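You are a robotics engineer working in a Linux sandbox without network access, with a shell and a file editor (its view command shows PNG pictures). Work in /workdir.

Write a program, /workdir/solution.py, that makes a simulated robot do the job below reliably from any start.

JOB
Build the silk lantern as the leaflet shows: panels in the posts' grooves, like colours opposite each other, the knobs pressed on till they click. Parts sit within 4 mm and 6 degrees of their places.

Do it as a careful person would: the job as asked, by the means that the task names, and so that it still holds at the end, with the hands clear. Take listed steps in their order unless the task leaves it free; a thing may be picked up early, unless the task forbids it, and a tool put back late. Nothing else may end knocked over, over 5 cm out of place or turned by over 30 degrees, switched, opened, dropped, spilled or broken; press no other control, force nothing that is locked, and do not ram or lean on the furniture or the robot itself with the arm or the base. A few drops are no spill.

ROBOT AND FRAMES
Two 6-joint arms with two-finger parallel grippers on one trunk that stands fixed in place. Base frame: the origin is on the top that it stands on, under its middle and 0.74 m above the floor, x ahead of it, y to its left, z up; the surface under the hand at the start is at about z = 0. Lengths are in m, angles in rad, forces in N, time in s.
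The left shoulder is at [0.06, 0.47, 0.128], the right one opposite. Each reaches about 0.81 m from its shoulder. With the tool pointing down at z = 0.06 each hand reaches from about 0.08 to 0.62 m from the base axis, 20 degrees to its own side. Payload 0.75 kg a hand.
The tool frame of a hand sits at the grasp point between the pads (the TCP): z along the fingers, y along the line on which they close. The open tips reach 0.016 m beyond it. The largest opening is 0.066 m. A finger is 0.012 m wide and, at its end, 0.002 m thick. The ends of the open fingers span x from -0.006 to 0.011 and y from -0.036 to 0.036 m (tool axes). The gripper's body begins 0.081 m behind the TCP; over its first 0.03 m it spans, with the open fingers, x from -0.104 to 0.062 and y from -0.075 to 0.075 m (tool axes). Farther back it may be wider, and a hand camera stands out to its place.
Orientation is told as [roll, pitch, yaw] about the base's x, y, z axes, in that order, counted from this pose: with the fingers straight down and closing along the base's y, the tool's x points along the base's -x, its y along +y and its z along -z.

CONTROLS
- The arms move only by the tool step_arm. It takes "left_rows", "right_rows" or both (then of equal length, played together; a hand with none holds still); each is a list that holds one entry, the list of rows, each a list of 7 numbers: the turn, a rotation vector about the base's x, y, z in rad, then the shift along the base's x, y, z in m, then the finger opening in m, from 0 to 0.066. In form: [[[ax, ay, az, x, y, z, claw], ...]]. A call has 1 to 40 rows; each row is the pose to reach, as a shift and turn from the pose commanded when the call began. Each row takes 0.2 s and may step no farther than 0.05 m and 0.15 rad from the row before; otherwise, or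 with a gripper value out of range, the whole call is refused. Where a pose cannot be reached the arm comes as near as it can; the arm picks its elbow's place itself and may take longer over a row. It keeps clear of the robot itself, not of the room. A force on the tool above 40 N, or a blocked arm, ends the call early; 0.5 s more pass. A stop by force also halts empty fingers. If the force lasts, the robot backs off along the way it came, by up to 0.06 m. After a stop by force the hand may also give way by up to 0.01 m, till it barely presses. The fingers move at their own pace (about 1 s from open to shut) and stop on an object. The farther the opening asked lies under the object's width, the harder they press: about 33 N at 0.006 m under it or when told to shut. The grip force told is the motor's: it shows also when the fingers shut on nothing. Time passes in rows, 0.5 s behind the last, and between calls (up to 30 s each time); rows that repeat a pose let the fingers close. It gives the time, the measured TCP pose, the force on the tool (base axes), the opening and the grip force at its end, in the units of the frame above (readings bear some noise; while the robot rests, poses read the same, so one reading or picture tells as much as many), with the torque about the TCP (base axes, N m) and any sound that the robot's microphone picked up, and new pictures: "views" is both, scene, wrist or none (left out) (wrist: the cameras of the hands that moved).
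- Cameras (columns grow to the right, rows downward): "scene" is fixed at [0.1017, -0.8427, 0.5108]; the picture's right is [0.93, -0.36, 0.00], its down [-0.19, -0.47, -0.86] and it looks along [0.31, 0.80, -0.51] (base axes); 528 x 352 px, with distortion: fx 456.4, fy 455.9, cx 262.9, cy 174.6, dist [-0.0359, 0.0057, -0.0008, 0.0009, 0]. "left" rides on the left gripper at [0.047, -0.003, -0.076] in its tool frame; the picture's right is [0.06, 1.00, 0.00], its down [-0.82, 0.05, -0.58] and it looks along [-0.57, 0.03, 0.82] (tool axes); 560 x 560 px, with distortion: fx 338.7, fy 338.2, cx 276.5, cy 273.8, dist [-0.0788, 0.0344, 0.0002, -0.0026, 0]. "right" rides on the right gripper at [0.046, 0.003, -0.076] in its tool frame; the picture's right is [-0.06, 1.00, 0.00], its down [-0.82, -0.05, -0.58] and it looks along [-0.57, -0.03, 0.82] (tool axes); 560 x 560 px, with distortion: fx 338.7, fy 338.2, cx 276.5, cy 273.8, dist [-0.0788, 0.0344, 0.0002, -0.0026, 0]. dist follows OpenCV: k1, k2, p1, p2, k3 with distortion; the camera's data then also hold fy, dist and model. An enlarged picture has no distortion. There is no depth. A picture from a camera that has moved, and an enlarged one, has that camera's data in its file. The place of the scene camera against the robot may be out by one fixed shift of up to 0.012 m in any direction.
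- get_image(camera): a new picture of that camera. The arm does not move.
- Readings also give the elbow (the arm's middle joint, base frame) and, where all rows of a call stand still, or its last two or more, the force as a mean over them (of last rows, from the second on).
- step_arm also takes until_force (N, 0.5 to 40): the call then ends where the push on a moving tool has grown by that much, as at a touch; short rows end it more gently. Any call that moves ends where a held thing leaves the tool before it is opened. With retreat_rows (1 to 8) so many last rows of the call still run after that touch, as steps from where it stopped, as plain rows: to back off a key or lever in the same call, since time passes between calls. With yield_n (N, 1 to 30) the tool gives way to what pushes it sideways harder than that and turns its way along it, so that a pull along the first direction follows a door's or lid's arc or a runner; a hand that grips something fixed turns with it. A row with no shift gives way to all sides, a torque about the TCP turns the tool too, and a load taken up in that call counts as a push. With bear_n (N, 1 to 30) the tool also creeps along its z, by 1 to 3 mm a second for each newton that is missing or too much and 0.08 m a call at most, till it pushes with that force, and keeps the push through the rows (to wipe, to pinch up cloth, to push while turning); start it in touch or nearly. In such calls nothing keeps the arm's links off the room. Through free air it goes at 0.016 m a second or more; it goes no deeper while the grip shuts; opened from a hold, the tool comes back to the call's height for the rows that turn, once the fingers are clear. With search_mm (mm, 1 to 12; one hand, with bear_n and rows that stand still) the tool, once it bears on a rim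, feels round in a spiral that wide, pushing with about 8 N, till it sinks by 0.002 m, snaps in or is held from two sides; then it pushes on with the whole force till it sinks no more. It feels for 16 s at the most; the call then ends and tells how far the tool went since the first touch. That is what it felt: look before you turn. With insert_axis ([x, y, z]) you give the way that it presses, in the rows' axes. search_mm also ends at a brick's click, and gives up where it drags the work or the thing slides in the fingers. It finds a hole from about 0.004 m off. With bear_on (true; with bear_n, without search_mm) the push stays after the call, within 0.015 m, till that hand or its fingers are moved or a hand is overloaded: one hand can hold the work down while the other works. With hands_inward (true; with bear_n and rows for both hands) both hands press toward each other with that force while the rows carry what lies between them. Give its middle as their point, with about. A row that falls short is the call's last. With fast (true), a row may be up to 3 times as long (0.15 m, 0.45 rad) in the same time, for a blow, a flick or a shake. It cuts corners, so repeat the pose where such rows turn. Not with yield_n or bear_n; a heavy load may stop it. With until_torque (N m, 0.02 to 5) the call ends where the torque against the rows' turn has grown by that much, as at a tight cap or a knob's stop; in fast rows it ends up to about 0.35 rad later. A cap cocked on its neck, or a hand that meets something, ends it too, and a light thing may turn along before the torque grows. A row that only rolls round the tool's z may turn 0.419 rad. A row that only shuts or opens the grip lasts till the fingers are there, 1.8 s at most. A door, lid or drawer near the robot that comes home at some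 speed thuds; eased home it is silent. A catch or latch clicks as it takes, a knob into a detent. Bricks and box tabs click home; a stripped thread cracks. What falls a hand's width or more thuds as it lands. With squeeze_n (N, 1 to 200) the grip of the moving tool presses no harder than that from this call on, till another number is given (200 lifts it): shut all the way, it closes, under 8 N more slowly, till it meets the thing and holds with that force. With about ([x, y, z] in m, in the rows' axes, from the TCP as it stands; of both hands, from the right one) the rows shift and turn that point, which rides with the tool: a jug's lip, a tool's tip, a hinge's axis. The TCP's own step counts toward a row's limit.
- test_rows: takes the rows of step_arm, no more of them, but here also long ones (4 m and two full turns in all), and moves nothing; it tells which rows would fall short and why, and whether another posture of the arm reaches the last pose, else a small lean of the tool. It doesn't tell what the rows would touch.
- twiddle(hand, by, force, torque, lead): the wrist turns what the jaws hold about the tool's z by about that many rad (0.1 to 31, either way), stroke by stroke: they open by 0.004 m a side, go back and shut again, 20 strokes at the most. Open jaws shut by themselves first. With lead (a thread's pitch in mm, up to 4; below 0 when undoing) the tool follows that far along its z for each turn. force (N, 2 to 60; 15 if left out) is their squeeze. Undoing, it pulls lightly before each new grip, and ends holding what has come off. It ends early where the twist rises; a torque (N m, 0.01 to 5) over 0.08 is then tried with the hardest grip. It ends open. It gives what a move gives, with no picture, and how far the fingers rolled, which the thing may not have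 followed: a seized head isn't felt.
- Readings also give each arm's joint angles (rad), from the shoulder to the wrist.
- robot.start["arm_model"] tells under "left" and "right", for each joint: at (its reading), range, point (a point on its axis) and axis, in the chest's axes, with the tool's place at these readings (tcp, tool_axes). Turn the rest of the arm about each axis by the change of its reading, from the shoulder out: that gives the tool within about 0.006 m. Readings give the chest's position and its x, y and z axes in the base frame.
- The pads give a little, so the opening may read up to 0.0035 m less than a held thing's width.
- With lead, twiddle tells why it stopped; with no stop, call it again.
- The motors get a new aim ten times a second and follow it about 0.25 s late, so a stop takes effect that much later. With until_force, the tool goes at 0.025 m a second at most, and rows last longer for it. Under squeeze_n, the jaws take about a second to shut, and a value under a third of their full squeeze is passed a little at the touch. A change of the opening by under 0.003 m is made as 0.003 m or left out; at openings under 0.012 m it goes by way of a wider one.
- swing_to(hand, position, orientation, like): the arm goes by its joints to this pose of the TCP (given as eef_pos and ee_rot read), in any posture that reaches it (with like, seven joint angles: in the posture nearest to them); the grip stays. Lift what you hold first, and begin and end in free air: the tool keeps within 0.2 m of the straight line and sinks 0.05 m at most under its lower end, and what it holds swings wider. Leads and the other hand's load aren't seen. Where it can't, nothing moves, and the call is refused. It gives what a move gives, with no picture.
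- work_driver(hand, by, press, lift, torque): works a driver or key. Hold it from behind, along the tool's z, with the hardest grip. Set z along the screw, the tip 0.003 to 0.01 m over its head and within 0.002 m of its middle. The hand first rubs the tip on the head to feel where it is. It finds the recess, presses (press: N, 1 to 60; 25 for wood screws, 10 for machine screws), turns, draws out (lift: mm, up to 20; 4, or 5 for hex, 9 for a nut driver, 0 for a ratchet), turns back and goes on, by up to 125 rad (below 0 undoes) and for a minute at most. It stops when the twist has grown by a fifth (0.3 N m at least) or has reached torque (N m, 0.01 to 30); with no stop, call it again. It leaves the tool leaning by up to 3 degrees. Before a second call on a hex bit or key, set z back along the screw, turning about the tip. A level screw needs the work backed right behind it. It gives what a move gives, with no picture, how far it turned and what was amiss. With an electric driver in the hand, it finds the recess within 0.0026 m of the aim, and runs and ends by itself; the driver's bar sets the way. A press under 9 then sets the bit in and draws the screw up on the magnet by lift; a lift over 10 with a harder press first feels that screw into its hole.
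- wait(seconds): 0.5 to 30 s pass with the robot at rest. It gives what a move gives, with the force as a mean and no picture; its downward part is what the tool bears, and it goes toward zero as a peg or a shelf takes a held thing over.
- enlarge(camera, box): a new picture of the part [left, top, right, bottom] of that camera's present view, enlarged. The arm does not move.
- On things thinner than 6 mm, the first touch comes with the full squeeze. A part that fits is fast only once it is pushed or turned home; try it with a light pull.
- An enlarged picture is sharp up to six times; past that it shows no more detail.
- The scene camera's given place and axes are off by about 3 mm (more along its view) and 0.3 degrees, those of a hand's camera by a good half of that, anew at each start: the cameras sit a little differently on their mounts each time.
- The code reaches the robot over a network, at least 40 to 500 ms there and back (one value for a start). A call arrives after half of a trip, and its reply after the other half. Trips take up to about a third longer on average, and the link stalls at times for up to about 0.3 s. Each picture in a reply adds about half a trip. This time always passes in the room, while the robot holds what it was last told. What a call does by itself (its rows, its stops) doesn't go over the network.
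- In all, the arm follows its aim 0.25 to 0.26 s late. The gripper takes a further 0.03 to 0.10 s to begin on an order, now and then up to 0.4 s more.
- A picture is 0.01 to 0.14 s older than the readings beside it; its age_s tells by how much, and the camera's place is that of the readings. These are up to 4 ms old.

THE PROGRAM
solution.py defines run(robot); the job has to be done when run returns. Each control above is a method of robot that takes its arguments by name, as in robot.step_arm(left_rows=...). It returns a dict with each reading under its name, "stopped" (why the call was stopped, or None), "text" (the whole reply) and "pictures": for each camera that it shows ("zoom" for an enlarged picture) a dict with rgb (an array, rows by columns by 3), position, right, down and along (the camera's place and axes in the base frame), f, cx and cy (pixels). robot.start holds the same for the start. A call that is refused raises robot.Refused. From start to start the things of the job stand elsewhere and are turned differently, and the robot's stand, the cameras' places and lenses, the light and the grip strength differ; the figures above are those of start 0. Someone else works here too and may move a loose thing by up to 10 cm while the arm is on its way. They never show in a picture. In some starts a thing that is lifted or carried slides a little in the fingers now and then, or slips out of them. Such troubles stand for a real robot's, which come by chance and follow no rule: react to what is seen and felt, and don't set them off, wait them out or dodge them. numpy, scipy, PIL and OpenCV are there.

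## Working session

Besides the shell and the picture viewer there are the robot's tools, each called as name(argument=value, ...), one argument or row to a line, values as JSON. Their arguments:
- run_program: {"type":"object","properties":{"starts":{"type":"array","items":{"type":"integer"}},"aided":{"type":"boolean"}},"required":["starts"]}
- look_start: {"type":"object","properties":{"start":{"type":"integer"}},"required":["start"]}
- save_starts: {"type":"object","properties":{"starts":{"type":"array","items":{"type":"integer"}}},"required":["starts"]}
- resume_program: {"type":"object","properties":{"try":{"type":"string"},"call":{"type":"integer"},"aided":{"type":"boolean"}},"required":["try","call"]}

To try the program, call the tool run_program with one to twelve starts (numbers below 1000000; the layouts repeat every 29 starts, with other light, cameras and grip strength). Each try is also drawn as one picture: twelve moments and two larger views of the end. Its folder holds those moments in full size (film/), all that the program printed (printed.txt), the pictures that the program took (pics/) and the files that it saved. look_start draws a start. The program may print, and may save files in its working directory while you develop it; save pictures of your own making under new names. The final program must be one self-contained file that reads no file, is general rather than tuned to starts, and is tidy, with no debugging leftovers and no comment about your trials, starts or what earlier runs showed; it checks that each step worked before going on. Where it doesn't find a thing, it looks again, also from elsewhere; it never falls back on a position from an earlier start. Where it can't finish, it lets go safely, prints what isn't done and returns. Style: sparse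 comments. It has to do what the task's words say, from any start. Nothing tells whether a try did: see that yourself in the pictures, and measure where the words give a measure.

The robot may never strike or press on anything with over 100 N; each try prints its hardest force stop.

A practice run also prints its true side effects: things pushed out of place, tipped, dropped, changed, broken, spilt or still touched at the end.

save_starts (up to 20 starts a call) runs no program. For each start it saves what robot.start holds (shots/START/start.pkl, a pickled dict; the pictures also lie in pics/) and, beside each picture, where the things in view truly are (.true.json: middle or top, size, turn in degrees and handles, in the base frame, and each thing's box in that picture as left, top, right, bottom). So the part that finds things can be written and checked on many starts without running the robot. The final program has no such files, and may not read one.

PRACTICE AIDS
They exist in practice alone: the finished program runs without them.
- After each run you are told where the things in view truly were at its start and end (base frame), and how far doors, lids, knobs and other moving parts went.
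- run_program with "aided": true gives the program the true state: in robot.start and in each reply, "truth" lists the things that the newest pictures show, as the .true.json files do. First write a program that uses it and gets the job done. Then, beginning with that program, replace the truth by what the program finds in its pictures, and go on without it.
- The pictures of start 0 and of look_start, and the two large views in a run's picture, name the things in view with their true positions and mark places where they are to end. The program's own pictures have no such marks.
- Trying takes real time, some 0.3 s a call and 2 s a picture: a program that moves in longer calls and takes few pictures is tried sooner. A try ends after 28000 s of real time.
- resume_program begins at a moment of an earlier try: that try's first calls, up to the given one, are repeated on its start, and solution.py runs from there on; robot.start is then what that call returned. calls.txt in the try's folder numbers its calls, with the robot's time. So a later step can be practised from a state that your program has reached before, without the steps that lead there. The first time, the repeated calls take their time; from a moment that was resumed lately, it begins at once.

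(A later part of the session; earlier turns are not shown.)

```bash
cd /workdir && sed -n 325,382p src/p2_vision.py; cat src/p3_arm.py
```

```text
        self.doubt = np.where(hinted[free], 0, np.where(self.expect.any(1), 0.2, 1))
        self.share = np.bincount(self.groups)[self.groups] * rows[free, 11] if free.any() else np.zeros(0)

    def __len__(self):
        return len(self.points)

    def project(self):
        """Pixels, and how they move with a twist of the body in the camera's axes."""
        p = apply(inv(self.view.camera.pose()) @ self.body.pose(), self.points)
        x, y, w = p[:, 0] / p[:, 2], p[:, 1] / p[:, 2], 1 / p[:, 2]
        J = np.array([[-x * y, 1 + x * x, -y, w, 0 * w, -x * w], [-1 - y * y, x * y, x, 0 * w, w, -y * w]])
        return self.view.pixels(p), J.transpose(2, 0, 1) * self.view.f[0]

    def strength(self, step, chosen=slice(None)):
        """step holds the change of tone across each mark, marks first."""
        return np.maximum((step * self.expect[chosen, None]).sum(-1), self.doubt[chosen, None] * norm(step))

    def measure(self, reach):
        """Finds the edges that cross each mark's normal within reach (px)."""
        self.origin = self.project()[0]
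        steps = np.arange(-reach - 2, reach + 3)
        line = self.origin[:, None] + steps[:, None] * self.normal[:, None]
        along = self.normal[:, None, ::-1] * (1, -1)
        image = self.view.rgb + np.float32(10)
        colours = sum(pick_up(image, line + o * along) for o in (-2, -0.7, 0.7, 2)) / 4
        level = cv2.GaussianBlur(colours, (9, 1), 2)
        g = self.strength(((colours[:, 2:] - colours[:, :-2]) / level[:, 1:-1]) @ TONE.T)
        before, peak, after = g[:, :-2], g[:, 1:-1], g[:, 2:]
        top = (peak >= before) & (peak > after) & self.view.inside(line[:, 2:-2], 2)
        self.offsets = steps[2:-2] + np.where(top, 0.5 * (before - after) / np.minimum(before - 2 * peak + after, -1e-6), 0)
        self.weights = top * peak ** 3 / (peak ** 3 + 0.11 ** 3) * (0.6 + 0.4 * np.tanh(2 * peak))

    def match(self, width):
        """Each mark's miss and its weight, at this tolerance (px)."""
        pixels, J = self.project()
        miss = self.offsets - ((pixels - self.origin) * self.normal).sum(1)[:, None]
        w = self.weights * np.exp(-0.5 * miss ** 2 / (width ** 2 + self.slack ** 2)[:, None])
        total = w.sum(1)
        self.quality = w.max(1)
        return (w * miss).sum(1) / (total + 1e-9), total / (total + 0.15), np.einsum('ni,nij->nj', self.normal, J)

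    def information(self, width):
        miss, weight, J = self.match(width)
        weight = weight / (0.4 ** 2 + 0.5 * self.share * (0.15 ** 2 + self.slack ** 2))
        return J.T @ (J * weight[:, None]), J.T @ (weight * miss)

    def search(self, cover, rounds=5, count=900):
        """The twist, drawn from the covariance cover, that lays the marks best on the picture's edges."""
        chosen = RNG.choice(len(self), 130, p=self.share ** -0.5 / np.sum(self.share ** -0.5))
        pixels, J = (v[chosen] for v in self.project())
        values, vectors = np.linalg.eigh(cover)
        root = vectors * np.sqrt(np.maximum(values, 0))
        J = J @ root
        scale, axes = np.linalg.eigh(np.einsum('nij,nik->jk', J, J) / len(J))
        scale = np.sqrt(np.maximum(scale, 1e-6))
        normal = self.normal[chosen, None]
        z = RNG.normal(size=(3 * count, 6)) * np.where(scale > 1.5, 1.3, 0)
        z[0] = 0


# ---------------------------------------------------------------- the arms

WIDE = 0.066
FAR = 0.05


def read_pose(reply, side):
    return pose(reply[side + '_eef_pos'], Rotation.from_euler('xyz', reply[side + '_ee_rot']).as_matrix() @ TOOL_DOWN)


def picture_pose(picture):
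    U, _, V = np.linalg.svd(np.array([picture['right'], picture['down'], picture['along']], float).T)
    return pose(picture['position'], U @ V)


def gaps(shape, poses, others):
    """The distance, up to FAR, from a shape at each of these poses to the other (shape, pose) pairs."""
    gap = np.full(len(poses), FAR)
    for other, T in others:
        rel = inv(T) @ poses
        R, p = rel[:, :3, :3], rel[:, :3, 3]
        near = other.distance(R @ shape.middle + p) < shape.radius + FAR
        near[near] = shape.distance(((other.middle - p[near])[:, None] @ R[near])[:, 0]) < other.radius + FAR if near.any() else []
        if near.any():
            R, p = R[near], p[near, None]
            both = np.minimum(other.distance(shape.cloud @ R.transpose(0, 2, 1) + p).min(1),
                              shape.distance((other.cloud - p) @ R).min(1))
            gap[near] = np.minimum(gap[near], both)
    return gap


class Arm:
    """Moves one arm by joint angles, leading each joint by as much as weight and friction hold it back."""

    STICK = np.array([2.8, 6.9, 4.8, 3.6, 3.5, 2.8]) * 1e-3
    DROOP = np.array([0, 20.0, 7.5, 8.5, 7.0, 0]) * 1e-3

    def __init__(self, robot, world, side):
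        self.robot, self.world, self.side = robot, world, side
        self.chain = Chain(robot.start, side)
        self.command, self.in_step = read_pose(robot.start, side), False
        self.q = self.chain.solve(self.command)
        stand = Node(world, 'stand', None, pose(), spread(0.3, 2.5))
        self.tool = ToolNode(world, side, stand, self.chain, self.q)
        mount = inv(self.command) @ picture_pose(robot.start['pictures'][side])
        self.camera = Node(world, 'camera', self.tool, mount, spread(0.2, (1.8, 1.8, 3)))
        self.camera.table = []
        self.fingers = [Node(world, 'finger', self.tool, pose(), shape=finger_shape(s)) for s in (-1, 1)]
        self.palm = Node(world, 'palm', self.tool, pose(), shape=palm_shape())
        self.links = [Node(world, 'link', None, pose(), shape=plain_shape((-42, -45, -45), (42, 45, 300), BLACK)) for _ in 'ab']
        self.learned, self.way = np.zeros((2, 6)), np.zeros(6)
        self.claw, self.held, self.sounds = WIDE, None, ''
        self.note(robot.start)

    def note(self, reply):
        self.reply = reply
        self.sounds += reply.get('heard') or ''
        q = self.chain.solve(read_pose(reply, self.side))
        self.world.joints_moved(self.tool, q)
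        self.stand_at(q, reply[self.side + '_opening'])

    def stand_at(self, q, opening):
        self.q = self.tool.q = q
        self.opening = opening
        for sign, finger in zip((-1, 1), self.fingers):
            finger.T = pose(Y * sign * (opening + 1.5 * MM * (self.claw == 0)) / 2)
        for link, T in zip(self.links, self.link_poses(q)):
            link.T = T

    @contextlib.contextmanager
    def imagine(self, q, opening):
        before = self.q, self.opening
        self.stand_at(q, opening)
        try:
            yield
        finally:
            self.stand_at(*before)

    def link_poses(self, q):
        _, axes, points = self.chain.links(q)
        along = unit(points[2:4] - points[1:3])
        return [pose(p, np.c_[np.cross(axes[1], z), axes[1], z]) for p, z in zip(points[1:3], along)]

    def pose(self):
        return self.tool.pose()

    def pads(self):
        """The middle of the pads, as a pose in the held part."""
        return inv(self.held.T) @ pose(Z * 6 * MM)

    def lead(self, q, way):
        droop = np.r_[0, self.tool.loads(q), 0] * self.DROOP
        learned = self.learned.mean(0) + way * (self.learned[1] - self.learned[0]) / 2
        return way * (self.STICK + 0.32 * np.abs(droop)) - droop + learned

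    def resume(self):
        """Sets the commanded pose anew, since it is unknown at the start and after a stop."""
        T = self.chain.forward(self.q + self.lead(self.q, 0))
        angles = Rotation.from_matrix(T[:3, :3] @ TOOL_DOWN.T).as_euler('xyz')
        try:
            self.note(self.robot.swing_to(hand=self.side, position=T[:3, 3].tolist(), orientation=angles.tolist(),
                                          like=list(self.reply[self.side + '_joint angles'])))
        except self.robot.Refused:
            return
        self.command, self.in_step = T, not self.reply['stopped']

    def send(self, commands, **options):
        """Plays commanded joint angles, a row each. False if the call was stopped."""
        commands = self.spaced(commands)
        for first in range(0, len(commands), 40):
            poses = [self.chain.forward(q) for q in commands[first:first + 40]]
            back = self.command[:3, :3].T
            rows = [np.r_[turn_of(T[:3, :3] @ back), T[:3, 3] - self.command[:3, 3], self.claw].tolist() for T in poses]
            self.note(self.robot.step_arm(**{self.side + '_rows': [rows]}, **options))
            self.command = poses[-1]
            cut_short = self.reply['stopped'] or 'out of reach' in self.reply['text']
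            if cut_short:
                self.command, self.in_step = read_pose(self.reply, self.side), False
            self.check_grip()
            if cut_short:
                return False
        return True

    def check_grip(self):
        if self.held and (self.reply['stopped'] or self.reply[self.side + '_grip_force'] < 6):
            self.note(self.robot.wait(seconds=1.5))
        if self.held and self.opening < 1.5 * MM:
            part, self.held = self.held, None
            fall = apply(part.pose(), part.shape.cloud)[:, 2].min()
            self.world.place(part, None, shifted(part.pose(), -Z * fall), np.zeros(6))
            raise Astray(part, 'slipped out of the hand')

    def spaced(self, commands):
        """Adds rows wherever one would step too far."""
        out, last = [], self.chain.solve(self.command)
        for q in commands:
            A, B = self.chain.forward(last), self.chain.forward(q)
            count = max(norm(B[:3, 3] - A[:3, 3]) / 0.042, norm(turn_of(inv(A) @ B)) / 0.13, np.abs(q - last).max() / 0.13, 1)
            out += list(np.linspace(last, q, int(np.ceil(count)) + 1)[1:])
            last = q
        return out

    def follow(self, path, step=0.03, learn=0.5, rest=0, **options):
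        """Goes through the joint angles of path in rows of at most step (m), easing in and out."""
        if not self.in_step:
            self.resume()
        points = [self.q]
        for q in path:
            A, B = self.chain.forward(points[-1]), self.chain.forward(q)
            count = max(norm(B[:3, 3] - A[:3, 3]) / step, norm(q - points[-1]) / min(0.11, 8 * step), 1)
            leg = np.linspace(points[-1], q, int(np.ceil(count)) + 1)
            if step > 0.012 and np.abs(leg[1] - leg[0]).max() > 0.02 and len(path) < 8:
                leg = np.r_[leg[:1], [0.6 * leg[0] + 0.4 * leg[1]], leg[1:-1], q + np.outer((0.45, 0.15, 0), leg[-2] - q)]
            points += list(leg[1:])
        way, commands = self.way, []
        for before, q in zip(points, points[1:]):
            way = np.clip(way + (q - before) / 0.8e-3, -1, 1)
            commands.append(q + self.lead(q, way))
        self.way = way
        arrived = self.send(commands + commands[-1:] * rest, **options)
        if arrived and self.in_step:
            miss = learn * np.clip(points[-1] - self.q, -0.012, 0.012) * np.abs(way)
            self.learned = np.clip(self.learned + miss * np.where(np.array([way < 0, way > 0]), 1, 0.3), -0.02, 0.02)
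        return arrived

    def grip(self, claw, squeeze=200):
        if not self.in_step:
            self.resume()
        self.claw = claw
        self.note(self.robot.step_arm(**{self.side + '_rows': [[[0, 0, 0, 0, 0, 0, claw]] * 2]}, squeeze_n=squeeze))

    def straight(self, T, step=0.012, **options):
        """Moves the tool along a straight line, as far as it reaches."""
        A = self.pose()
        for share in (1, 0.8, 0.6, 0.4, 0.2):
            path = self.line(A, blend(A, T, share), -0.03)
            if path is not None:
                return self.follow(path[1:], step, **options) and share == 1
        return False

    def rise(self, height, step=0.012):
        return self.straight(shifted(self.pose(), Z * height), step, learn=0)

    def settle(self, T, points, within, tries=8, above=Z):
        """Comes down on the pose T until these points of the tool are near their places, seen from above.

        Each joint arrives the way that it will go on. It sticks and jumps, so this takes a few tries.
        """
        for count in range(tries):
            q = self.tool.joints_for(T)
            if self.chain.room(q) < -0.03:
                raise Trouble('a place is out of reach of the %s arm' % self.side)
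            down = q - self.tool.joints_for(shifted(T, above * 4 * MM))
            back = q - np.sign(down) * np.maximum(np.abs(down), 0.005)
            self.follow([back, back, q], step=0.0015, learn=0.6 if count == 0 else 0.3)
            miss = norm(np.cross(apply(self.pose(), points) - apply(T, points), above)).max()
            if miss < within * (1 + 0.12 * count):
                break
        return miss

    def look(self):
        self.view = View(self.robot.get_image(camera=self.side)['pictures'][self.side], self.camera).balance(self.world)
        return self.view

    def zoom(self, points, least=110):
        """An enlarged picture round these points, or None if they are out of view."""
        seen = apply(inv(self.camera.pose()), points)
        pixels = self.view.pixels(seen)
        pixels = pixels[self.view.inside(pixels, 0) & (seen[:, 2] > 0)]
        if not len(pixels):
            return None
        size = np.clip(np.ptp(pixels, axis=0).max() + 30, least, self.view.size.min())
        corner = np.clip((pixels.min(0) + pixels.max(0) - size) / 2, 0, self.view.size - size)
        box = [int(v) for v in (*corner, *(corner + size))]
        view = View(self.robot.enlarge(camera=self.side, box=box)['pictures']['zoom'], self.camera)
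        return view.balance(self.world)

    # ------------------------------------------------------------ free paths

    def hand(self, T, opening):
        """The (shape, pose) of the fingers and the palm, with the tool at T."""
        return [(f.shape, T @ pose(Y * sign * opening / 2)) for f, sign in zip(self.fingers, (-1, 1))] + [(self.palm.shape, T)]

    def clearance(self, qs, ignore=(), opening=None, load=None, floor=0.0):
        """How far the arm is from everything at each of these joint angles. load is (body, its pose in the tool)."""
        if load is None and self.held and self.held not in ignore:
            load = self.held, self.held.T
        tools = np.array([self.tool.pose_at(q) for q in qs])
        links = np.array([self.link_poses(q) for q in qs])
        hand = self.hand(tools, max(self.opening, self.claw) if opening is None else opening)
        parts = [(*piece, extra) for piece, extra in zip(hand, (0, 0, 6 * MM))] + [(self.links[1].shape, links[:, 1], 10 * MM)]
        if load:
            parts.append((load[0].shape, tools @ load[1], 0))
        others = [(b.shape, b.pose()) for b in self.world.bodies()
                  if not (b.within(self.tool) or b in self.links or b in ignore or (load and b is load[0]))]
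        others += self.world.keep_out.values()
        gap = np.full(len(qs), FAR)
        for shape, poses, extra in parts:
            lowest = (poses[:, 2, :3] @ shape.cloud.T).min(1) + poses[:, 2, 3]
            gap = np.minimum(gap, np.minimum(gaps(shape, poses, others), lowest - floor) - extra)
        return gap

    def route(self, goal, margin=0.022):
        """A joint path to the goal that keeps clear of things, and high where it can."""
        ends = np.array([self.q, goal])
        for floor in (0.07, 0.03, 0.0):
            if (self.clearance(ends, floor=floor) >= np.minimum(self.clearance(ends), margin)).all():
                break
        end_gaps = self.clearance(ends, floor=floor)

        def free(a, b):
            qs = np.linspace(a, b, int(norm(a - b) / 0.035) + 2)
            away = np.maximum(norm(qs[:, None] - ends) - 0.15, 0)
            need = np.minimum((end_gaps - 1.5 * MM + 0.04 * away).min(1), margin)
            return all((self.clearance(qs[k::4], floor=floor) >= need[k::4]).all() for k in (2, 0, 1, 3) if k < len(qs))

        if free(*ends):
            return [goal]
        trees = [[[self.q]], [[goal]]]
        for count in range(600):
            mine, other = trees[count % 2], trees[1 - count % 2]
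            if count < 40 or RNG.random() < 0.3:
                T = self.chain.forward(mine[RNG.integers(len(mine))][-1])
                q = self.chain.solve(shifted(T, RNG.normal(size=3) * 0.03 + Z * RNG.uniform(0, 0.15)))
            else:
                q = ends[0] + RNG.random() * (ends[1] - ends[0]) + RNG.normal(size=6) * 0.4
            q = np.clip(q, self.chain.low + 0.06, self.chain.high - 0.06)
            branch = min(mine, key=lambda path: norm(path[-1] - q))
            q = branch[-1] + (q - branch[-1]) * min(1, 0.6 / (norm(q - branch[-1]) + 1e-9))
            if not free(branch[-1], q):
                continue
            mine.append(branch + [q])
            rest = min(other, key=lambda path: norm(path[-1] - q))
            if free(q, rest[-1]):
                path = (mine[-1] + rest[::-1])[::1 if count % 2 == 0 else -1]
                short = path[:1]
                while len(path) > 1:
                    k = next(k for k in range(len(path) - 1, 0, -1) if k == 1 or free(path[0], path[k]))
                    path = path[k:]
                    short.append(path[0])
                return short[1:]
        raise Trouble('no free way for the %s arm' % self.side)

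    def travel(self, goal):
        if goal is None:
            raise Trouble('a place is out of reach of the %s arm' % self.side)
        for _ in range(3):
            if self.follow(self.route(goal), learn=0.25):
                return
            self.rise(0.02)
        raise Trouble('the %s arm is held up' % self.side)

    def strain(self, T):
        """How awkward a pose is for the arm; infinite where it is out of reach."""
        true = self.chain.solve(inv(self.tool.parent.pose()) @ T)
        q = true - self.tool.T[:6]
        room = np.minimum(q - self.chain.low, self.chain.high - q)
        if room.min() < 0.035:
            return np.inf
        return np.exp(-room / (0.1, 0.1, 0.15, 0.1, 0.08, 0.15)).sum() + 0.1 * q[3] ** 2 + 0.02 * q[5] ** 2

    def line(self, A, B, margin=0.0):
        """Joint angles along a straight line of the tool, or None where it is out of reach."""
        count = int(max(norm(B[:3, 3] - A[:3, 3]) / 0.015, norm(turn_of(inv(A) @ B)) / 0.1)) + 1
        qs = [self.tool.joints_for(blend(A, B, t), margin) for t in np.linspace(0, 1, count + 1)]
        if any(q is None for q in qs) or np.abs(np.diff(qs, axis=0)).max() > 0.5:
            return None
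        return qs

    def viewpoint(self, target, distance, way, within, floor, ignore):
        """Joint angles from which the camera sees the target along about this way."""
        aim = self.camera.T[:3, :3] @ unit([0, -0.2, 1])
        out = target - self.chain.shoulder
        found = []
        for lean, side, roll, scale in RNG.uniform((-1.4, -0.5, -2.9, 0.88), (0.3, 0.5, 2.9, 1.12), (900, 4)):
            R = rot_z(np.arctan2(out[1], out[0])) @ rot_y(lean) @ rot_x(side) @ rot_z(roll) @ TOOL_DOWN
            off = np.arccos(np.clip(R @ aim @ unit(way), -1, 1))
            if off < within:
                q = self.tool.joints_for(pose(target - R @ (aim * distance * scale + self.camera.T[:3, 3]), R), 0.1)
                if q is not None:
                    found.append((2 * off + 0.35 * norm(q - self.q) + 2 * abs(scale - 1), q))
        for _, q in sorted(found, key=lambda pair: pair[0])[:60]:
            if self.clearance([q], floor=floor)[0] > 0.03 and self.sees(q, target, ignore):
                return q
        return None

    def sees(self, q, target, ignore):
        camera = self.tool.pose_at(q) @ self.camera.T
        others = [b for b in self.world.bodies() if not (b.within(self.tool) or b in self.links or b in ignore)]
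        ray = apply(inv(camera), target)
        return cast(others, camera, ray[None] / ray[2])[0][0] > ray[2] - 0.015
```

```bash
cd /workdir && cat src/p4_scene.py
```

```text
# ---------------------------------------------------------------- what is where

HALF = np.arange(0, 180, 4) * DEG
ON_TABLE = spread((0.01, 0.01, 3), (4, 4, 0.05))
NUDGED = spread((0.01, 0.01, 0.3), (0.5, 0.5, 0.01))
IN_STAND = {'post': spread((0.3, 0.3, 1), (0.6, 0.6, 0.2)), 'panel': spread((1.8, 0.2, 0.3), (0.7, 2.5, 0.2))}
IN_HOLDER = [pose(c * 0.03 / PITCH + Z * STAND_FLOOR) for c in CORNERS]
COUNTS = {'base': 1, 'candle': 1, 'holder': 1, 'panel': 4, 'frame': 1, 'knob': 4}

TURNED = np.arange(-44, 45, 4) * DEG
LYING = {'candle': pose((-0.024, 0, 0.019), rot_y(90 * DEG)), 'knob': pose((-0.012, 0, 0.0082), rot_y(81.6 * DEG)),
         'post': pose((-0.068, 0, 0.01), rot_y(90 * DEG)), 'panel': pose((0, 0.057, 0.0025), rot_x(90 * DEG))}


def leaflet_shape():
    s = Shape()
    s.solid([(x, y, z) for y in (-215, 215) for x, z in ((-3, 0), (125, 270), (200, 270), (200, 0))], PAPER)
    return s.done()


def leaflet_pattern():
    """Bare table before its foot and beside it, paper behind."""
    x, y = np.meshgrid(*[np.arange(-100, 101) * CELL / MM] * 2)
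    before = (x > -25) & (x < -3) & (np.abs(y) < 205)
    behind = (x > 2) & (x < 16) & (np.abs(y) < 205)
    beside = (x > 2) & (x < 16) & (np.abs(np.abs(y) - 232) < 12)
    kernel = (behind / behind.sum() - 0.8 * before / before.sum() - 0.2 * beside / beside.sum()).astype(np.float32)
    return [(WAX, 0.0, kernel), (TABLE, 0.0, -kernel)]


def groove_turn(world, views, T):
    """The quarter turn that lays the grooves of a post at T where its faces show dark middles, and whether that is sure."""
    votes, counts = np.zeros(4), np.full(4, 15)
    for view, k in itertools.product(views, range(4)):
        F = inv(view.pose()) @ T @ pose(R=rot_z(k * np.pi / 2))
        eye = inv(F)[:3, 3] - X * 0.01
        if eye[0] < max(0.02, 0.4 * abs(eye[1])):
            continue
        points = apply(F, np.array([(10, y, z) for z in range(30, 135, 5) for y in (-6.6, 0, 6.6)]) * MM)
        pixels = view.pixels(points)
        depth = cast(world.bodies(), view.pose(), points / points[:, 2:], 0.3 * MM)[0]
        good = ((depth > points[:, 2] - 2 * MM) & view.inside(pixels)).reshape(-1, 3).all(1)
        light = pick_up(view.tones, pixels[None])[0, :, 0].reshape(-1, 3)[good]
        votes[k] += (np.clip(np.minimum(light[:, 0], light[:, 2]) - light[:, 1], -0.1, 0.4) - 0.1).sum()
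        counts[k] += good.sum()
    fits = np.array([np.roll([1, 1, -1, -1], k) @ (votes / counts) for k in range(4)])
    return pose(R=rot_z(fits.argmax() * np.pi / 2)), np.diff(np.sort(fits))[-1] > 0.15


class Scene:
    """Finds the parts and keeps track of them."""

    def __init__(self, robot):
        self.robot, self.world = robot, World()
        self.right, self.left = Arm(robot, self.world, 'right'), Arm(robot, self.world, 'left')
        self.shapes = {'base': base_shape(), 'candle': candle_shape(), 'post': post_shape(), 'frame': frame_shape(),
                       'knob': knob_shape(), **{colour: panel_shape(colour) for colour in (PINK, TEAL, SILK)}}
        self.shapes['plain post'] = post_shape(())
        self.shapes['holder'] = compound([(self.shapes['plain post'], T) for T in IN_HOLDER])
        self.parts, self.views, self.base = [], [], None
        self.leaflet = Node(self.world, 'leaflet', None, pose())
        for name, low, high in (('unseen', (100, -650, 0), (800, 800, 172)), ('back', (560, -650, 0), (900, 800, 265)),
                                ('other work', (150, 290, 0), (800, 800, 60)), ('other stand', (450, 270, 0), (800, 800, 170)),
                                ('other leaflet', (560, 250, 0), (800, 800, 270)), ('pole', (-150, -45, 0), (42, 45, 600))):
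            self.world.keep_out[name] = plain_shape(low, high, BLACK), pose()
        for arm in (self.right, self.left):
            self.world.keep_out[arm.side] = plain_shape((-90, -75, -128), (75, 75, 30), BLACK), pose(arm.chain.shoulder)

    def all(self, name):
        return [part for part in self.parts if part.name == name]

    def add(self, name, T, sigma=ON_TABLE, kind=None, parent=None):
        self.parts.append(Node(self.world, name, parent, T, sigma, self.shapes[kind or name]))
        return self.parts[-1]

    def refit(self, views, parts):
        """Fits parts to earlier views, one after the other."""
        found = []
        for view in views:
            tool, now = view.camera.parent, view.camera.parent.q
            self.world.joints_moved(tool, view.q)
            found += fit(self.world, [view], parts).values()
            self.world.joints_moved(tool, now)
        return np.array(found)

    def take_in(self, view):
        """Uses one more view of the survey; the base is the first thing to be looked for."""
        self.views.append(view)
        if self.base is None:
            score, T = Plan([view]).search(pattern([(self.shapes['base'], pose())], [0.027]), TURNED, 1)[0]
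            if score < 0.75:
                return
            self.base = self.add('base', T, spread((0.01, 0.01, 4), (25, 25, 0.05)))
            self.refit(self.views[::-1], [self.base])
        else:
            fit(self.world, [view], self.parts)

    def find_parts(self, panels):
        """Looks through the views so far for what is still missing."""
        plan = Plan(self.views)
        score, T = plan.search(leaflet_pattern(), np.arange(-24, 25, 3) * DEG, 1)[0]
        if score > 0.5:
            self.leaflet.T, self.leaflet.shape = T, leaflet_shape()
            self.world.keep_out.pop('back', None)
            plan.bar(self.leaflet.shape, T)
        for name, least, heights, yaws in (('frame', 0.6, [0.009], TURNED), ('candle', 0.42, [0.025, 0.046, 0.056], [0]),
                                           ('knob', 0.5, [0.018], [0]), ('holder', 0.42, [0.09, 0.135, 0.156], TURNED)):
            for score, T in plan.search(pattern([(self.shapes[name], pose())], heights), yaws, 6, 0.02):
                if score > least and len(self.all(name)) < COUNTS[name] and self.vacant(T, 0.02):
                    self.add(name, T)
        if panels and not self.all('panel'):
            self.find_panels(plan)
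        self.parts.sort(key=lambda part: -part.shape.radius)
        self.refit(self.views, self.parts)

    def vacant(self, T, room):
        return all(norm((part.pose() - T)[:2, 3]) > room for part in self.parts)

    def find_panels(self, plan):
        parts = [(self.shapes[SILK], pose(Z * STAND_FLOOR))]
        cuts = pattern(parts, [0.07, 0.1, 0.118], WOOD) + pattern(parts, [0.1], SILK)
        first = plan.search(cuts, HALF, 1)[0][1]
        row = [(score, T) for score, T in plan.search(cuts, yaw_of(first) + np.arange(-2, 3, 2) * DEG, 12, 0.028)
               if score > 0.25 and abs((inv(first) @ T)[0, 3]) < 0.015 and norm((T - first)[:2, 3]) < 0.16][:4]
        offsets = np.sort([(inv(first) @ T)[:3, 3] for _, T in row], axis=0)
        if len(row) < 4 or np.abs(np.diff(offsets[:, 1]) - 0.046).max() > 0.014:
            return
        T = first @ pose((np.median(offsets[:, 0]), offsets[:, 1].mean(), 0))
        rack = Node(self.world, 'rack', None, T, ON_TABLE, plain_shape((-58, -90, 0), (58, 90, 28), PINE))
        panels = [self.add('panel', pose((0, y, STAND_FLOOR)), IN_STAND['panel'], SILK, rack)
                  for y in offsets[:, 1] - offsets[:, 1].mean()]
        self.refit(self.views, panels)
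        pinkness = np.array([self.pinkness(panel) for panel in panels])
        say('pinkness', pinkness)
        for panel, value in zip(panels, pinkness):
            panel.shape = self.shapes[PINK if value > np.median(pinkness) else TEAL]
        if np.diff(np.sort(pinkness))[1] < 0.25:
            self.parts = [part for part in self.parts if part not in panels]
            for node in (rack, *panels):
                node.shape = None

    def pinkness(self, panel):
        sums = {}
        for colour in (PINK, TEAL):
            panel.shape = self.shapes[colour]
            sums[colour] = np.array([colour_match(self.world, view, panel) for view in self.views])
        return np.average(sums[PINK][:, 0] - sums[TEAL][:, 0], weights=sums[PINK][:, 1] + 1)

    def track(self, views, parts, doubts, about=None, good=1.55, by_colour=True):
        """Fits parts, with ever wider doubt about the first, until they fit well.

        Gives how well (up to 2), or None if they are out of sight.
        """
        world, results = self.world, []
        saved = world.snapshot()
        for sigma in doubts:
            world.restore(saved)
            world.doubt(parts[0], sigma, about)
            shares, marks = self.refit(views, parts).T
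            colours, areas = np.array([colour_match(world, view, parts[0]) for view in views]).T
            seen = marks.sum() > 5 and areas.sum() > 60
            score = shares @ marks / (marks.sum() + 0.1)
            score += colours @ areas / (areas.sum() + 1) if by_colour else score
            results.append((seen * score - 0.04 * len(results), seen, world.snapshot()))
            say('   track', parts[0].name, shares, marks.astype(int), colours, areas.astype(int))
            if results[-1][0] > good or not results[0][1]:
                break
        score, seen, state = max(results, key=lambda result: result[0])
        world.restore(state if score > 1.0 else saved)
        return score if seen else None

    def peek(self, arm, target, distance, way=-Z, within=45 * DEG, ignore=(), floor=0.07):
        """Takes the camera to where it sees the target, and gives its view; None if there is no such place."""
        if not arm.held:
            arm.claw = WIDE
        q = arm.viewpoint(np.array(target), distance, way, within, floor, ignore)
        if q is None:
            return None
        arm.travel(q)
        return arm.look()

    def park(self, arm):
        q = arm.chain.solve(pose(arm.chain.shoulder + (0.24, 0, 0.17), TOOL_DOWN))
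        if norm(q - arm.q) > 0.05:
            arm.travel(q)

    def survey(self):
        right, left = self.right, self.left
        for arm in (left, right):
            arm.resume()
            arm.rise(max(0.005, 0.26 - arm.pose()[2, 3]))
        self.park(left)
        for jitter in (0, 0.05, 0.08):
            for arm, targets in ((right, ((0.3, -0.22), (0.2, -0.2), (0.24, -0.45), (0.42, -0.48), (0.58, -0.44), (0.5, -0.22),
                                          (0.42, -0.02), (0.22, 0.0))), (left, ((0.27, -0.02), (0.33, -0.12), (0.3, 0.12), (0.45, 0.08)))):
                for number, target in enumerate(targets):
                    view = self.peek(arm, np.r_[target + RNG.normal(size=2) * jitter, 0.03], 0.4)
                    if view:
                        if number < 2 and not jitter:
                            fit(self.world, [view], arm.fingers)
                        self.take_in(view)
                self.park(arm)
                self.find_parts(panels=arm is left)
            missing = [name for name, count in COUNTS.items() if len(self.all(name)) < count]
            if not missing:
                break
        else:
            raise Trouble('not found: ' + ', '.join(missing))
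        del self.world.keep_out['unseen']
        holder = self.all('holder')[0]
        turns = self.find_grooves(holder, IN_HOLDER, self.views)
        self.parts.remove(holder)
        holder.shape = plain_shape((-50, -50, 0), (50, 50, 28), PINE)
        for T, turn in zip(IN_HOLDER, turns):
            self.add('post', T @ turn, IN_STAND['post'], parent=holder)

    def find_grooves(self, body, posts, earlier=()):
        """Looks from near at the posts that stand at these poses in a body. Gives the quarter turn of each."""
        right, middle, views = self.right, body.pose()[:3, 3], []
        ways = [body.pose()[:3, :3] @ unit(c) for c in CORNERS]
        for way in sorted(ways, key=lambda way: way @ (right.chain.shoulder - middle)):
            view = self.peek(right, middle + Z * 0.1, 0.24, unit(way * 0.6 - Z), 20 * DEG, [body])
            if view:
                self.track([view], [body], [ON_TABLE * 0.5, ON_TABLE * 2])
                views.append(view)
            turns, sure = zip(*(groove_turn(self.world, [*views, *earlier], body.pose() @ T) for T in posts))
            if all(sure) and len(views) > 1:
                break
        return turns

    # ------------------------------------------------------------ lost things

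    def circle(self, thing, middle, radius, count, distance, floor):
        """Views of points round a middle, each looking inward."""
        views = []
        for angle in RNG.uniform(0, 7) + np.arange(count) * 2 * np.pi / count:
            outward = rot_z(angle)[:, 0]
            target = np.clip(middle + radius * outward, (0.1, -0.52, 0.01), (0.56, 0.2, 0.17))
            arm, other = (self.left, self.right) if target[1] > 0 and not self.left.held else (self.right, self.left)
            self.park(other)
            views.append(self.peek(arm, target, distance, -Z - 0.5 * outward, 50 * DEG, [thing], floor))
        return [view for view in views if view]

    def seek(self, thing, homes):
        """Looks in ever wider circles for a thing that has fallen or was moved. homes are (parent, pose) to try first."""
        near, views = apply(thing.pose(), thing.shape.middle) * (1, 1, 0) + Z * 0.03, []
        for radius, count in ((0.05, 3), (0.14, 4), (0.25, 6), (0.36, 8)):
            views += self.circle(thing, near, radius, count, 0.32, 0.15)
            for closer in range(3):
                sure = self.recognise(thing, homes, views)
                if sure > 1 and closer:
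                    self.park(self.left)
                    return
                if sure < 0.4 or closer == 2:
                    break
                views += self.circle(thing, apply(thing.pose(), thing.shape.middle), 0, 2, 0.17 + thing.shape.radius, 0.07)
        raise Defeat('cannot find the ' + thing.name)

    def evidence(self, node, views):
        bodies = [body for body in self.world.bodies() if body.shape.stuff[0] != BLACK]
        shape = compound([(body.shape, inv(node.pose()) @ body.pose()) for body in bodies
                          if body.within(node) and body.shape.stuff[0] != PINE])
        return Evidence(views, [body for body in bodies if not (body.within(node) or body.within(self.left.tool))], shape)

    def choose(self, node, trials, evidence, views):
        """Puts a node at the best of the trials (parent, pose, doubt, favour). Gives how sure that is; over 1 will do."""
        world, saved, results = self.world, self.world.snapshot(), []
        for parent, T, sigma, favour in trials:
            world.restore(saved)
            world.place(node, parent, T, np.zeros(6))
            if evidence.scores(node.pose()[None])[0] > 0.08:
                middle = apply(node.pose(), node.shape.middle)
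                best = sorted(views, key=lambda view: -evidence.worth(view, middle))[:4]
                edges = self.track(best, [part for part in self.parts if part.within(node)], [sigma], node.level(), by_colour=False)
                colours = evidence.scores(node.pose()[None])[0]
                say('   guess', node.name, favour, edges or 0.0, colours, middle * 1000, tilt_of(node.pose()) / DEG)
                results.append((colours + 0.4 * (edges or 0) + favour, min(colours / 0.3, (edges or 0) / 1.1), world.snapshot()))
        _, sure, state = max(results, key=lambda result: result[0], default=(0, 0, saved))
        world.restore(state)
        return sure

    def recognise(self, thing, homes, views):
        """Puts a lost thing, and the stand that it is in, where they fit the views best. Gives how sure that is."""
        stand, sure = thing if thing is self.base else thing.parent, 0
        if stand:
            evidence = self.evidence(stand, views)
            trials = [(None, T, ON_TABLE * 1.5, 0) for T in evidence.search([stand.T[:3, :3]], 40 * DEG)]
            sure = self.choose(stand, [(None, stand.T, NUDGED, 0.15), *trials], evidence, views)
        if thing is not stand:
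            if thing.name == 'post':
                thing.shape = self.shapes['plain post']
            evidence = self.evidence(thing, views)
            rests = [T[:3, :3] for T in (pose(), LYING.get(thing.name, pose()))]
            trials = [(parent, T, spread((tilt, tilt, 1), (tilt, tilt, tilt)), 0.2 - 0.02 * tilt) for parent, T in homes for tilt in (0.7, 3)]
            trials += [(None, T, spread((0.01, 0.01, 6), (4, 4, 0.05)), 0.1) for T in evidence.search(rests)]
            trials += [(None, T, spread(6, 4), 0) for T in evidence.search()]
            sure = self.choose(thing, trials, evidence, views)
            if thing.name == 'post' and thing.parent:
                thing.shape = self.shapes['post']
            if thing.name in ('panel', 'frame') and thing.pose()[2, 2] < 0:
                self.world.place(thing, None, thing.pose() @ pose(2 * thing.shape.middle, rot_y(np.pi)), spread(1, 1))
        say('note', 'found', thing.name, sure, apply(thing.pose(), thing.shape.middle) * 1000, tilt_of(thing.pose()) / DEG)
        return sure
```

```bash
cd /workdir && cat src/p5_grasps.py; cat scen.py devlog.py c3.py
```

```text
# ---------------------------------------------------------------- grips and seats

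class Kind:
    """How one kind of part is held and seated. Lengths are given in mm.

    It enters its seat at the height entry, lined up to within so much at its feet, and goes down by stages.
    """

    def __init__(self, width, open_by, squeeze, lift, entry, within, stages, feet, turns, sights):
        self.width, self.open, self.squeeze, self.lift = width * MM, (width + open_by) * MM, squeeze, lift * MM
        self.entry, self.within, self.stages, self.feet = entry, within * MM, np.array(stages) * MM, np.array(feet) * MM
        self.turns, self.sights = turns, [points * MM for points in sights]


POST_TOP = SOCKET_FLOOR + POST_WOOD
PIN_TOP = SOCKET_FLOOR + POST_TIP
HOVER = 0.03
KINDS = {
    'candle': Kind(38, 24, 20, 35, BASE_TOP, 0.5, (6, 10, 15, 22), [(0, 0, 0)], 24, [square(22, 0)]),
    'post': Kind(20, 16, 30, 36, BASE_TOP, 0.45, (5.5, 9.5, 15, 22), square(10, 0), 1, [square(16, 0)]),
    'panel': Kind(5, 22, 30, 40, POST_TOP, 0.4, (4.2, 8.2, 15, 50, 115), [(-48, 0, 0), (48, 0, 0)], 2,
                  [square(16, 0, (-54, 0)), square(16, 0, (54, 0))]),
    'frame': Kind(28, 24, 200, 35, PIN_TOP, 0.7, (10, 14, 22), square(54, 0), 4, []),
    'knob': Kind(22, 20, 200, 30, PIN_TOP, 0.6, (6.5,), [(0, 0, 0)], 24, [square(16, 0)]),
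}


def grasp(point, yaw, lean, overlap):
    """The tool's pose in a part, with the fingertips overlap beyond the point. Lengths in mm.

    At yaw 0 the camera is on the part's -x side; a lean above 0 tips the hand away from that side.
    """
    R = rot_z(yaw) @ rot_y(lean * DEG) @ TOOL_DOWN
    return pose((rot_z(yaw) @ point - R @ (2.5, 0, 16 - overlap)) * MM, R)


def grasps(name):
    """The ways to hold a part for seating it, each with a cost."""
    turns = {'post': 4}.get(name, KINDS[name].turns)
    for k, lean in itertools.product(range(turns), (0, -8, 8, -15, 15, -23, 23, -32, 32, -42, 42, -52, 52)):
        yaw, cost, steep = 2 * np.pi * k / turns, (lean / 20) ** 2, abs(lean) > 40
        if name == 'candle':
            yield grasp((0, 0, 39), yaw, lean, 9), 0.5 * cost
        elif name == 'post':
            yield grasp((0, 0, 123), yaw, lean, 6 if steep else 12), cost
        elif name == 'knob':
            yield grasp((0, 0, 18), yaw, lean, 5 if steep else 7), 0.5 * cost
        elif name == 'panel':
            if abs(lean) <= 15:
                yield grasp((-33 if lean > 10 else -27, 0, 109.5), yaw, lean, 11), cost * 2
        else:
            for side, (x, extra) in itertools.product((-54, 54), ((-22, 0), (-5, 0.5))):
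                yield grasp((x, side, 7), yaw, lean, 4.5), cost + extra


def cross_grasps(name):
    """The ways to take a part that lies on its side, from above."""
    heights = {'post': (68, 40, 100, 15, 123), 'candle': (24, 38, 10), 'knob': (17,)}[name]
    for yaw, lean, z in itertools.product(np.arange(0, 360, 90 if name == 'post' else 30), (90, 70, 110, -90, -70, -110), heights):
        yield grasp((0, 0, z), yaw * DEG, lean, 5), (abs(lean) / 20 - 4.5) ** 2 + abs(z - heights[0]) / 50


def side_grasps():
    """The ways to hold a panel by a side bar, which leave its top to the other hand."""
    for yaw, sign, lean, z in itertools.product((0, np.pi), (-1, 1), (35, 45, 55, 65, 78), (55, 75)):
        yield grasp((43.5 * sign, 0, z), yaw, lean * sign, 14), 0.1 * (z < 70)


def corner_grasps():
    for yaw, sign, lean in itertools.product((0, np.pi), (-1, 1), (0, 12, 25, 40)):
        yield grasp((39 * sign, 0, 105), yaw, lean * sign, 12), 0.3


def pinches():
    """The ways to take a panel that lies flat: one fingertip on the silk, and a bar between the two."""
    for face, k, side, along, lean in itertools.product((-1, 1), range(4), (-1, 1), (-20, 20), (0, -12, 12)):
        G = grasp((along, side * (52.5, 43.5)[k % 2], 0.5), k * np.pi / 2, lean, 0)
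        yield pose(Z * PANEL_H / 2, rot_x(face * np.pi / 2)) @ G, 0.5 + (lean / 12) ** 2


def is_pinch(part, G):
    return part.name == 'panel' and abs(G[1, 2]) > 0.5


class Seat:
    """A place in the lantern. It follows the posts that it hangs on."""

    def __init__(self, base, name, T, posts=()):
        self.base, self.name, self.T, self.posts = base, name, T, posts
        self.part = self.opposite = None
        self.turns = [pose(R=rot_z(a)) for a in np.linspace(0, 2 * np.pi, KINDS[name].turns, endpoint=False)]

    def supports(self):
        return [seat.part for seat in self.posts]

    def pose(self, depth=0.0):
        """The posts give way to a part that is well inside."""
        T = self.base.pose() @ self.T
        if not self.posts or depth > 0.02:
            return T
        height = KINDS[self.name].entry - SOCKET_FLOOR
        tops = apply(inv(T), [apply(seat.part.pose(), Z * height) for seat in self.posts])[:, :2]
        meant = apply(inv(self.T), [seat.T[:3, 3] for seat in self.posts])[:, :2]
        twist = np.sum(meant[:, 0] * tops[:, 1] - meant[:, 1] * tops[:, 0]) / (np.sum(meant ** 2) + 1e-6)
        return T @ pose(np.r_[tops.mean(0), 0], rot_z(twist))

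    def depth(self):
        return KINDS[self.name].entry - self.T[2, 3]

    def holds(self, part):
        """Whether a part is measured to sit in this place."""
        off = inv(self.base.pose() @ self.T) @ part.pose()
        turned = tilt_of(off) if len(self.turns) > 4 else min(norm(turn_of(off @ turn)) for turn in self.turns)
        return norm(off[:3, 3]) < 3.5 * MM and turned < 5 * DEG


class Spot:
    """A bare place on the table."""

    def __init__(self, T, turns):
        self.T, self.turns = T, [pose(R=rot_z(2 * np.pi * k / turns)) for k in range(turns)]

    def pose(self):
        return self.T

    def depth(self):
        return 0.01


def lantern_seats(base):
    turns = [rot_z(k * np.pi / 2) for k in range(4)]
    posts = [Seat(base, 'post', pose(c + Z * SOCKET_FLOOR, R)) for c, R in zip(CORNERS, turns)]
    panels = [Seat(base, 'panel', pose(R @ (0, -PITCH, BASE_TOP), R), (posts[k], posts[k - 3])) for k, R in enumerate(turns)]
    for k, seat in enumerate(panels):
        seat.opposite = panels[k - 2]
    knobs = [Seat(base, 'knob', pose(c + Z * (POST_TOP + FRAME_H)), (post,)) for c, post in zip(CORNERS, posts)]
    return [Seat(base, 'candle', pose(Z * SOCKET_FLOOR)), *posts, *panels, Seat(base, 'frame', pose(Z * POST_TOP), posts), *knobs]


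class Reach:
    """Judges strokes of a hand, upright or along the tool, remembering what it has worked out."""

    def __init__(self, arm, ignore=(), upright=True):
        self.arm, self.ignore, self.upright, self.strains, self.frees = arm, ignore, upright, {}, {}

    def away(self, T):
        return Z if self.upright else -T[:3, 2]

    def strain(self, T, height):
        key = (T.round(3) + 0.0).tobytes(), height
        if key not in self.strains:
            low = self.arm.strain(T)
            self.strains[key] = max(low, self.arm.strain(shifted(T, self.away(T) * height))) if low < np.inf else low
        return self.strains[key]

    def free(self, T, height, opening, part, need=3 * MM):
        key = (T.round(3) + 0.0).tobytes(), height
        if key not in self.frees:
            qs = self.arm.line(T, shifted(T, self.away(T) * height))
            self.frees[key] = qs is not None and self.arm.clearance(qs, [part, *self.ignore], opening, floor=-3 * MM).min() > need
        return self.frees[key]

    def can_take(self, part, T, limit):
        """Whether a part at T could be picked up at a cost under the limit."""
        kind = KINDS[part.name]
        return any(cost < limit and cost + self.strain(T @ G, kind.lift) < limit and self.free(T @ G, kind.lift, kind.open, part)
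                   for G, cost in grasps(part.name))


def placings(reach, G, seats):
    """For a grasp: (strain, seat, turn of the part in it, the tool's pose there), for each way that is in reach."""
    for seat, T in seats:
        for turn in seat.turns:
            tool = T @ turn @ G
            strain = reach.strain(tool, seat.depth() + HOVER)
            if strain < np.inf:
                yield strain, seat, turn, tool


def plans(arm, part, seats, T=None, limit=np.inf, ways=None):
    """Each (grasp, seat, turn) that takes a part from T to a seat, best first; without T, from anywhere."""
    kind, reach, options, given = KINDS[part.name], Reach(arm), [], set()
    seats = [(seat, seat.pose()) for seat in seats]
    for G, cost in ways or grasps(part.name):
        if T is not None:
            cost += reach.strain(T @ G, kind.lift)
        if cost < limit:
            options += [(cost + strain, G, *rest) for strain, *rest in placings(reach, G, seats)]
    for cost, G, seat, turn, tool in sorted(options, key=lambda option: option[0]):
        if cost < limit and id(G) not in given and (T is None or reach.free(T @ G, kind.lift, kind.open, part)) \
                and reach.free(tool, seat.depth() + HOVER, kind.width + 10 * MM, part, 1.5 * MM):
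            given.add(id(G))
            yield G, seat, turn


def best_plan(arm, part, seats, limit=np.inf, ways=None):
    """The best plan for a part that rests or is in this hand, or None."""
    if arm.held is part:
        return next(plans(arm, part, seats, None, limit, [(inv(part.T), 0)]), None)
    return next(plans(arm, part, seats, part.pose(), limit, ways), None)


def apart(arm, own, G):
    """Whether a hand can come in for the grasp G on a panel that another has by its own."""
    stroke, opening = np.array([G @ pose(-Z * z) for z in (0, 0.03, 0.06)]), KINDS['panel'].open
    return all(gaps(shape, stroke @ T, arm.hand(own, opening)).min() > 0.022 for shape, T in arm.hand(pose(), opening))


def holds(arm, part):
    """The (grasp, cost) by which a hand has a panel, or could take it to pass it on."""
    if arm.held is part:
        return [(inv(part.T), 0)]
    kind, reach, T = KINDS['panel'], Reach(arm), part.pose()
    ways = pinches() if abs(T[2, 1]) > 0.6 else [*side_grasps(), *corner_grasps()]
    ways = sorted(((G, cost + reach.strain(T @ G, kind.lift)) for G, cost in ways), key=lambda way: way[1])
    return list(itertools.islice(((G, cost) for G, cost in ways
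                                  if cost < np.inf and reach.free(T @ G, kind.lift, kind.open, part)), 20))


def meeting(giver, taker, part, wanted):
    """Where a hand can hold a panel out for one of the wanted grasps: (its own grasp, its joint angles there, that one)."""
    kind, yours, mine = KINDS['panel'], Reach(taker, upright=False), holds(giver, part)
    others = [(body.shape, body.pose()) for body in giver.world.bodies() if body.shape.stuff[0] != BLACK and body is not part]
    for limit, sway in ((2, 0), (3, 0.4), (4, 2), (6, 2)):
        places = np.array([pose(middle, rot_of(RNG.normal(size=3) * sway) @ rot_z(RNG.uniform(0, 7))) @ pose(-Z * PANEL_H / 2)
                           for middle in RNG.uniform((0.17, -0.13, 0.11), (0.43, 0.13, 0.32), (2500, 3))])
        places = places[gaps(part.shape, places, others) > 0.035]
        for G in wanted:
            pairs = [(cost + yours.strain(H @ G, 0.045) + giver.strain(H @ own) + 2 * H[2, 3], own, H)
                     for own, cost in mine if apart(giver, own, G) for H in places if yours.strain(H @ G, 0.045) < limit]
            for cost, own, H in sorted(pairs, key=lambda pair: pair[0])[:150]:
                if cost > limit or not yours.free(H @ G, 0.06, kind.open, part, 0.016):
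                    continue
                q = giver.tool.joints_for(H @ own, 0.03)
                if q is not None and giver.clearance([q], load=(part, inv(own)), floor=0.03)[0] > 0.03:
                    with giver.imagine(q, kind.width):
                        if Reach(taker, upright=False).free(H @ G, 0.06, kind.open, part, 0.014):
                            return own, q, G
    return None


def hardest_panel(arm, seats, shift):
    """The strain of the worst panel seat, were the base shifted."""
    reach = Reach(arm)
    return max(min(cost + reach.strain(shifted(seat.pose(1.0) @ G, shift), seat.depth() + HOVER) for G, cost in grasps('panel'))
               for seat in seats if seat.name == 'panel')


# ---- dev scenario: lets go of parts in mid carry
_R=np.random.default_rng(); _drop={}
_send=Arm.send
def send(self,commands,**o):
    p=self.held
    if p is not None and _drop.get(p.name,0)>0 and not any(a.held is p for a in (_st['b'].left,_st['b'].right) if a is not self):
        _drop[p.name]-=1
        if _drop[p.name]==0:
            commands=self.spaced(commands); k=_R.integers(1,len(commands)+1)
            _send(self,commands[:k],**o); say('note','DROP',p.name,self.side,p.pose()[:3,3]*1000)
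            for c in (min(.066,self.opening+.008),0.): self.note(self.robot.step_arm(**{self.side+'_rows':[[[0,0,0,0,0,0,c]]*3]}))
            self.check_grip(); return _send(self,commands[k:],**o) if k<len(commands) else True
    return _send(self,commands,**o)
Arm.send=send
def build(self):
    _st['b']=self; self.survey(); self.seats=lantern_seats(self.base)
    if SCEN=='A':
        pan=min((s for s in self.seats if s.name=='panel'),key=lambda s:(self.base.pose()@s.T)[0,3]); self.seats=[self.seats[0],*pan.posts,pan]
        _drop.update(candle=2,post=2,panel=2); seq=(('candle',1),('post',2),('panel',1))
    if SCEN=='P':
        pan=min((s for s in self.seats if s.name=='panel'),key=lambda s:(self.base.pose()@s.T)[0,3]); self.seats=[*pan.posts,pan]
        _drop.update(panel=2); seq=(('post',2),('panel',1))
    if SCEN=='B':
        self.persist(self.make_room); _drop.update(frame=2,knob=2); seq=(('post',4),('frame',1),('knob',1))
    for name,total in seq:
        for count in range(1,total+1):
            try: self.persist(self.install,name,count)
            except Trouble as e:
                say('note','FAILED',name,e); self.lost=[]
                if name!='candle': raise
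Builder.build=build


import pickle as _pk, traceback as _tb, time as _time, resource as _rs
_st={}
def _f(x):
    if isinstance(x,(float,np.floating)): return '%.2f'%x
    if isinstance(x,(list,tuple,np.ndarray)): return '['+' '.join(_f(y) for y in x)+']'
    return str(x)
def say(*a):
    r=_st.get('r'); print('%d t%.0f '%(r.n,r.clock)+' '.join(_f(x) for x in a),file=r.txt,flush=True) if r else print(*map(_f,a))
class Log:
    def __init__(s,robot):
        s.r=robot; s.start=robot.start; s.Refused=robot.Refused; s.clock=0; s.n=-1
        s.txt=open('say.txt','w'); s.out=open('log.pkl','wb'); s.add(('start',{},robot.start))
    def add(s,x): s.n+=1; _pk.dump(x,s.out); s.out.flush()
    def __getattr__(s,n):
        f=getattr(s.r,n)
        def g(**kw):
            try: r=f(**kw)
            except s.Refused as e: say('REFUSED',n,str(e)[:200]); s.add((n,kw,{'refused':str(e)})); raise
            s.clock=r.get('clock',s.clock); k=dict(r); k['pictures']={c:dict(p,rgb=cv2.imencode('.png',np.ascontiguousarray(p['rgb']))[1]) for c,p in r.get('pictures',{}).items()}
            s.add((n,kw,k))
            if r.get('stopped') or r.get('heard') or 'out of reach' in r.get('text',''): say('!!',n,r.get('stopped'),r.get('heard'),'OUT OF REACH' if 'out of reach' in r['text'] else '')
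            return r
        return g
_run=run
def run(robot):
    r=_st['r']=Log(robot); t0=_time.process_time()
    try: _run(r)
    except Exception: say(_tb.format_exc()); print(_tb.format_exc()[-600:])
    say('cpu',_time.process_time()-t0,_rs.getrusage(0).ru_maxrss//1024)
exec(open('c1.py').read())
V='-v' in sys.argv
def say(*a):
    if V or a[0]=='note': print('  ',*[np.round(x,2) if not isinstance(x,str) else x for x in a]) if 'track' not in a[0] else 0
for f in sorted(sum((glob.glob('cases/*%s*'%a) for a in sys.argv[1:]),[])):
    s,thing,homes,views=case(f); t=time.time()
    if thing.name=='panel' and f<'cases/029':
        for p in s.all('panel'): p.shape=s.shapes[PINK if p is thing or p is max(s.all('panel'),key=lambda p:p.pose()[1,3]) else TEAL]
    print(f[6:-4],len(views),end='\n' if V else ''); s.recognise(thing,homes,views)
```

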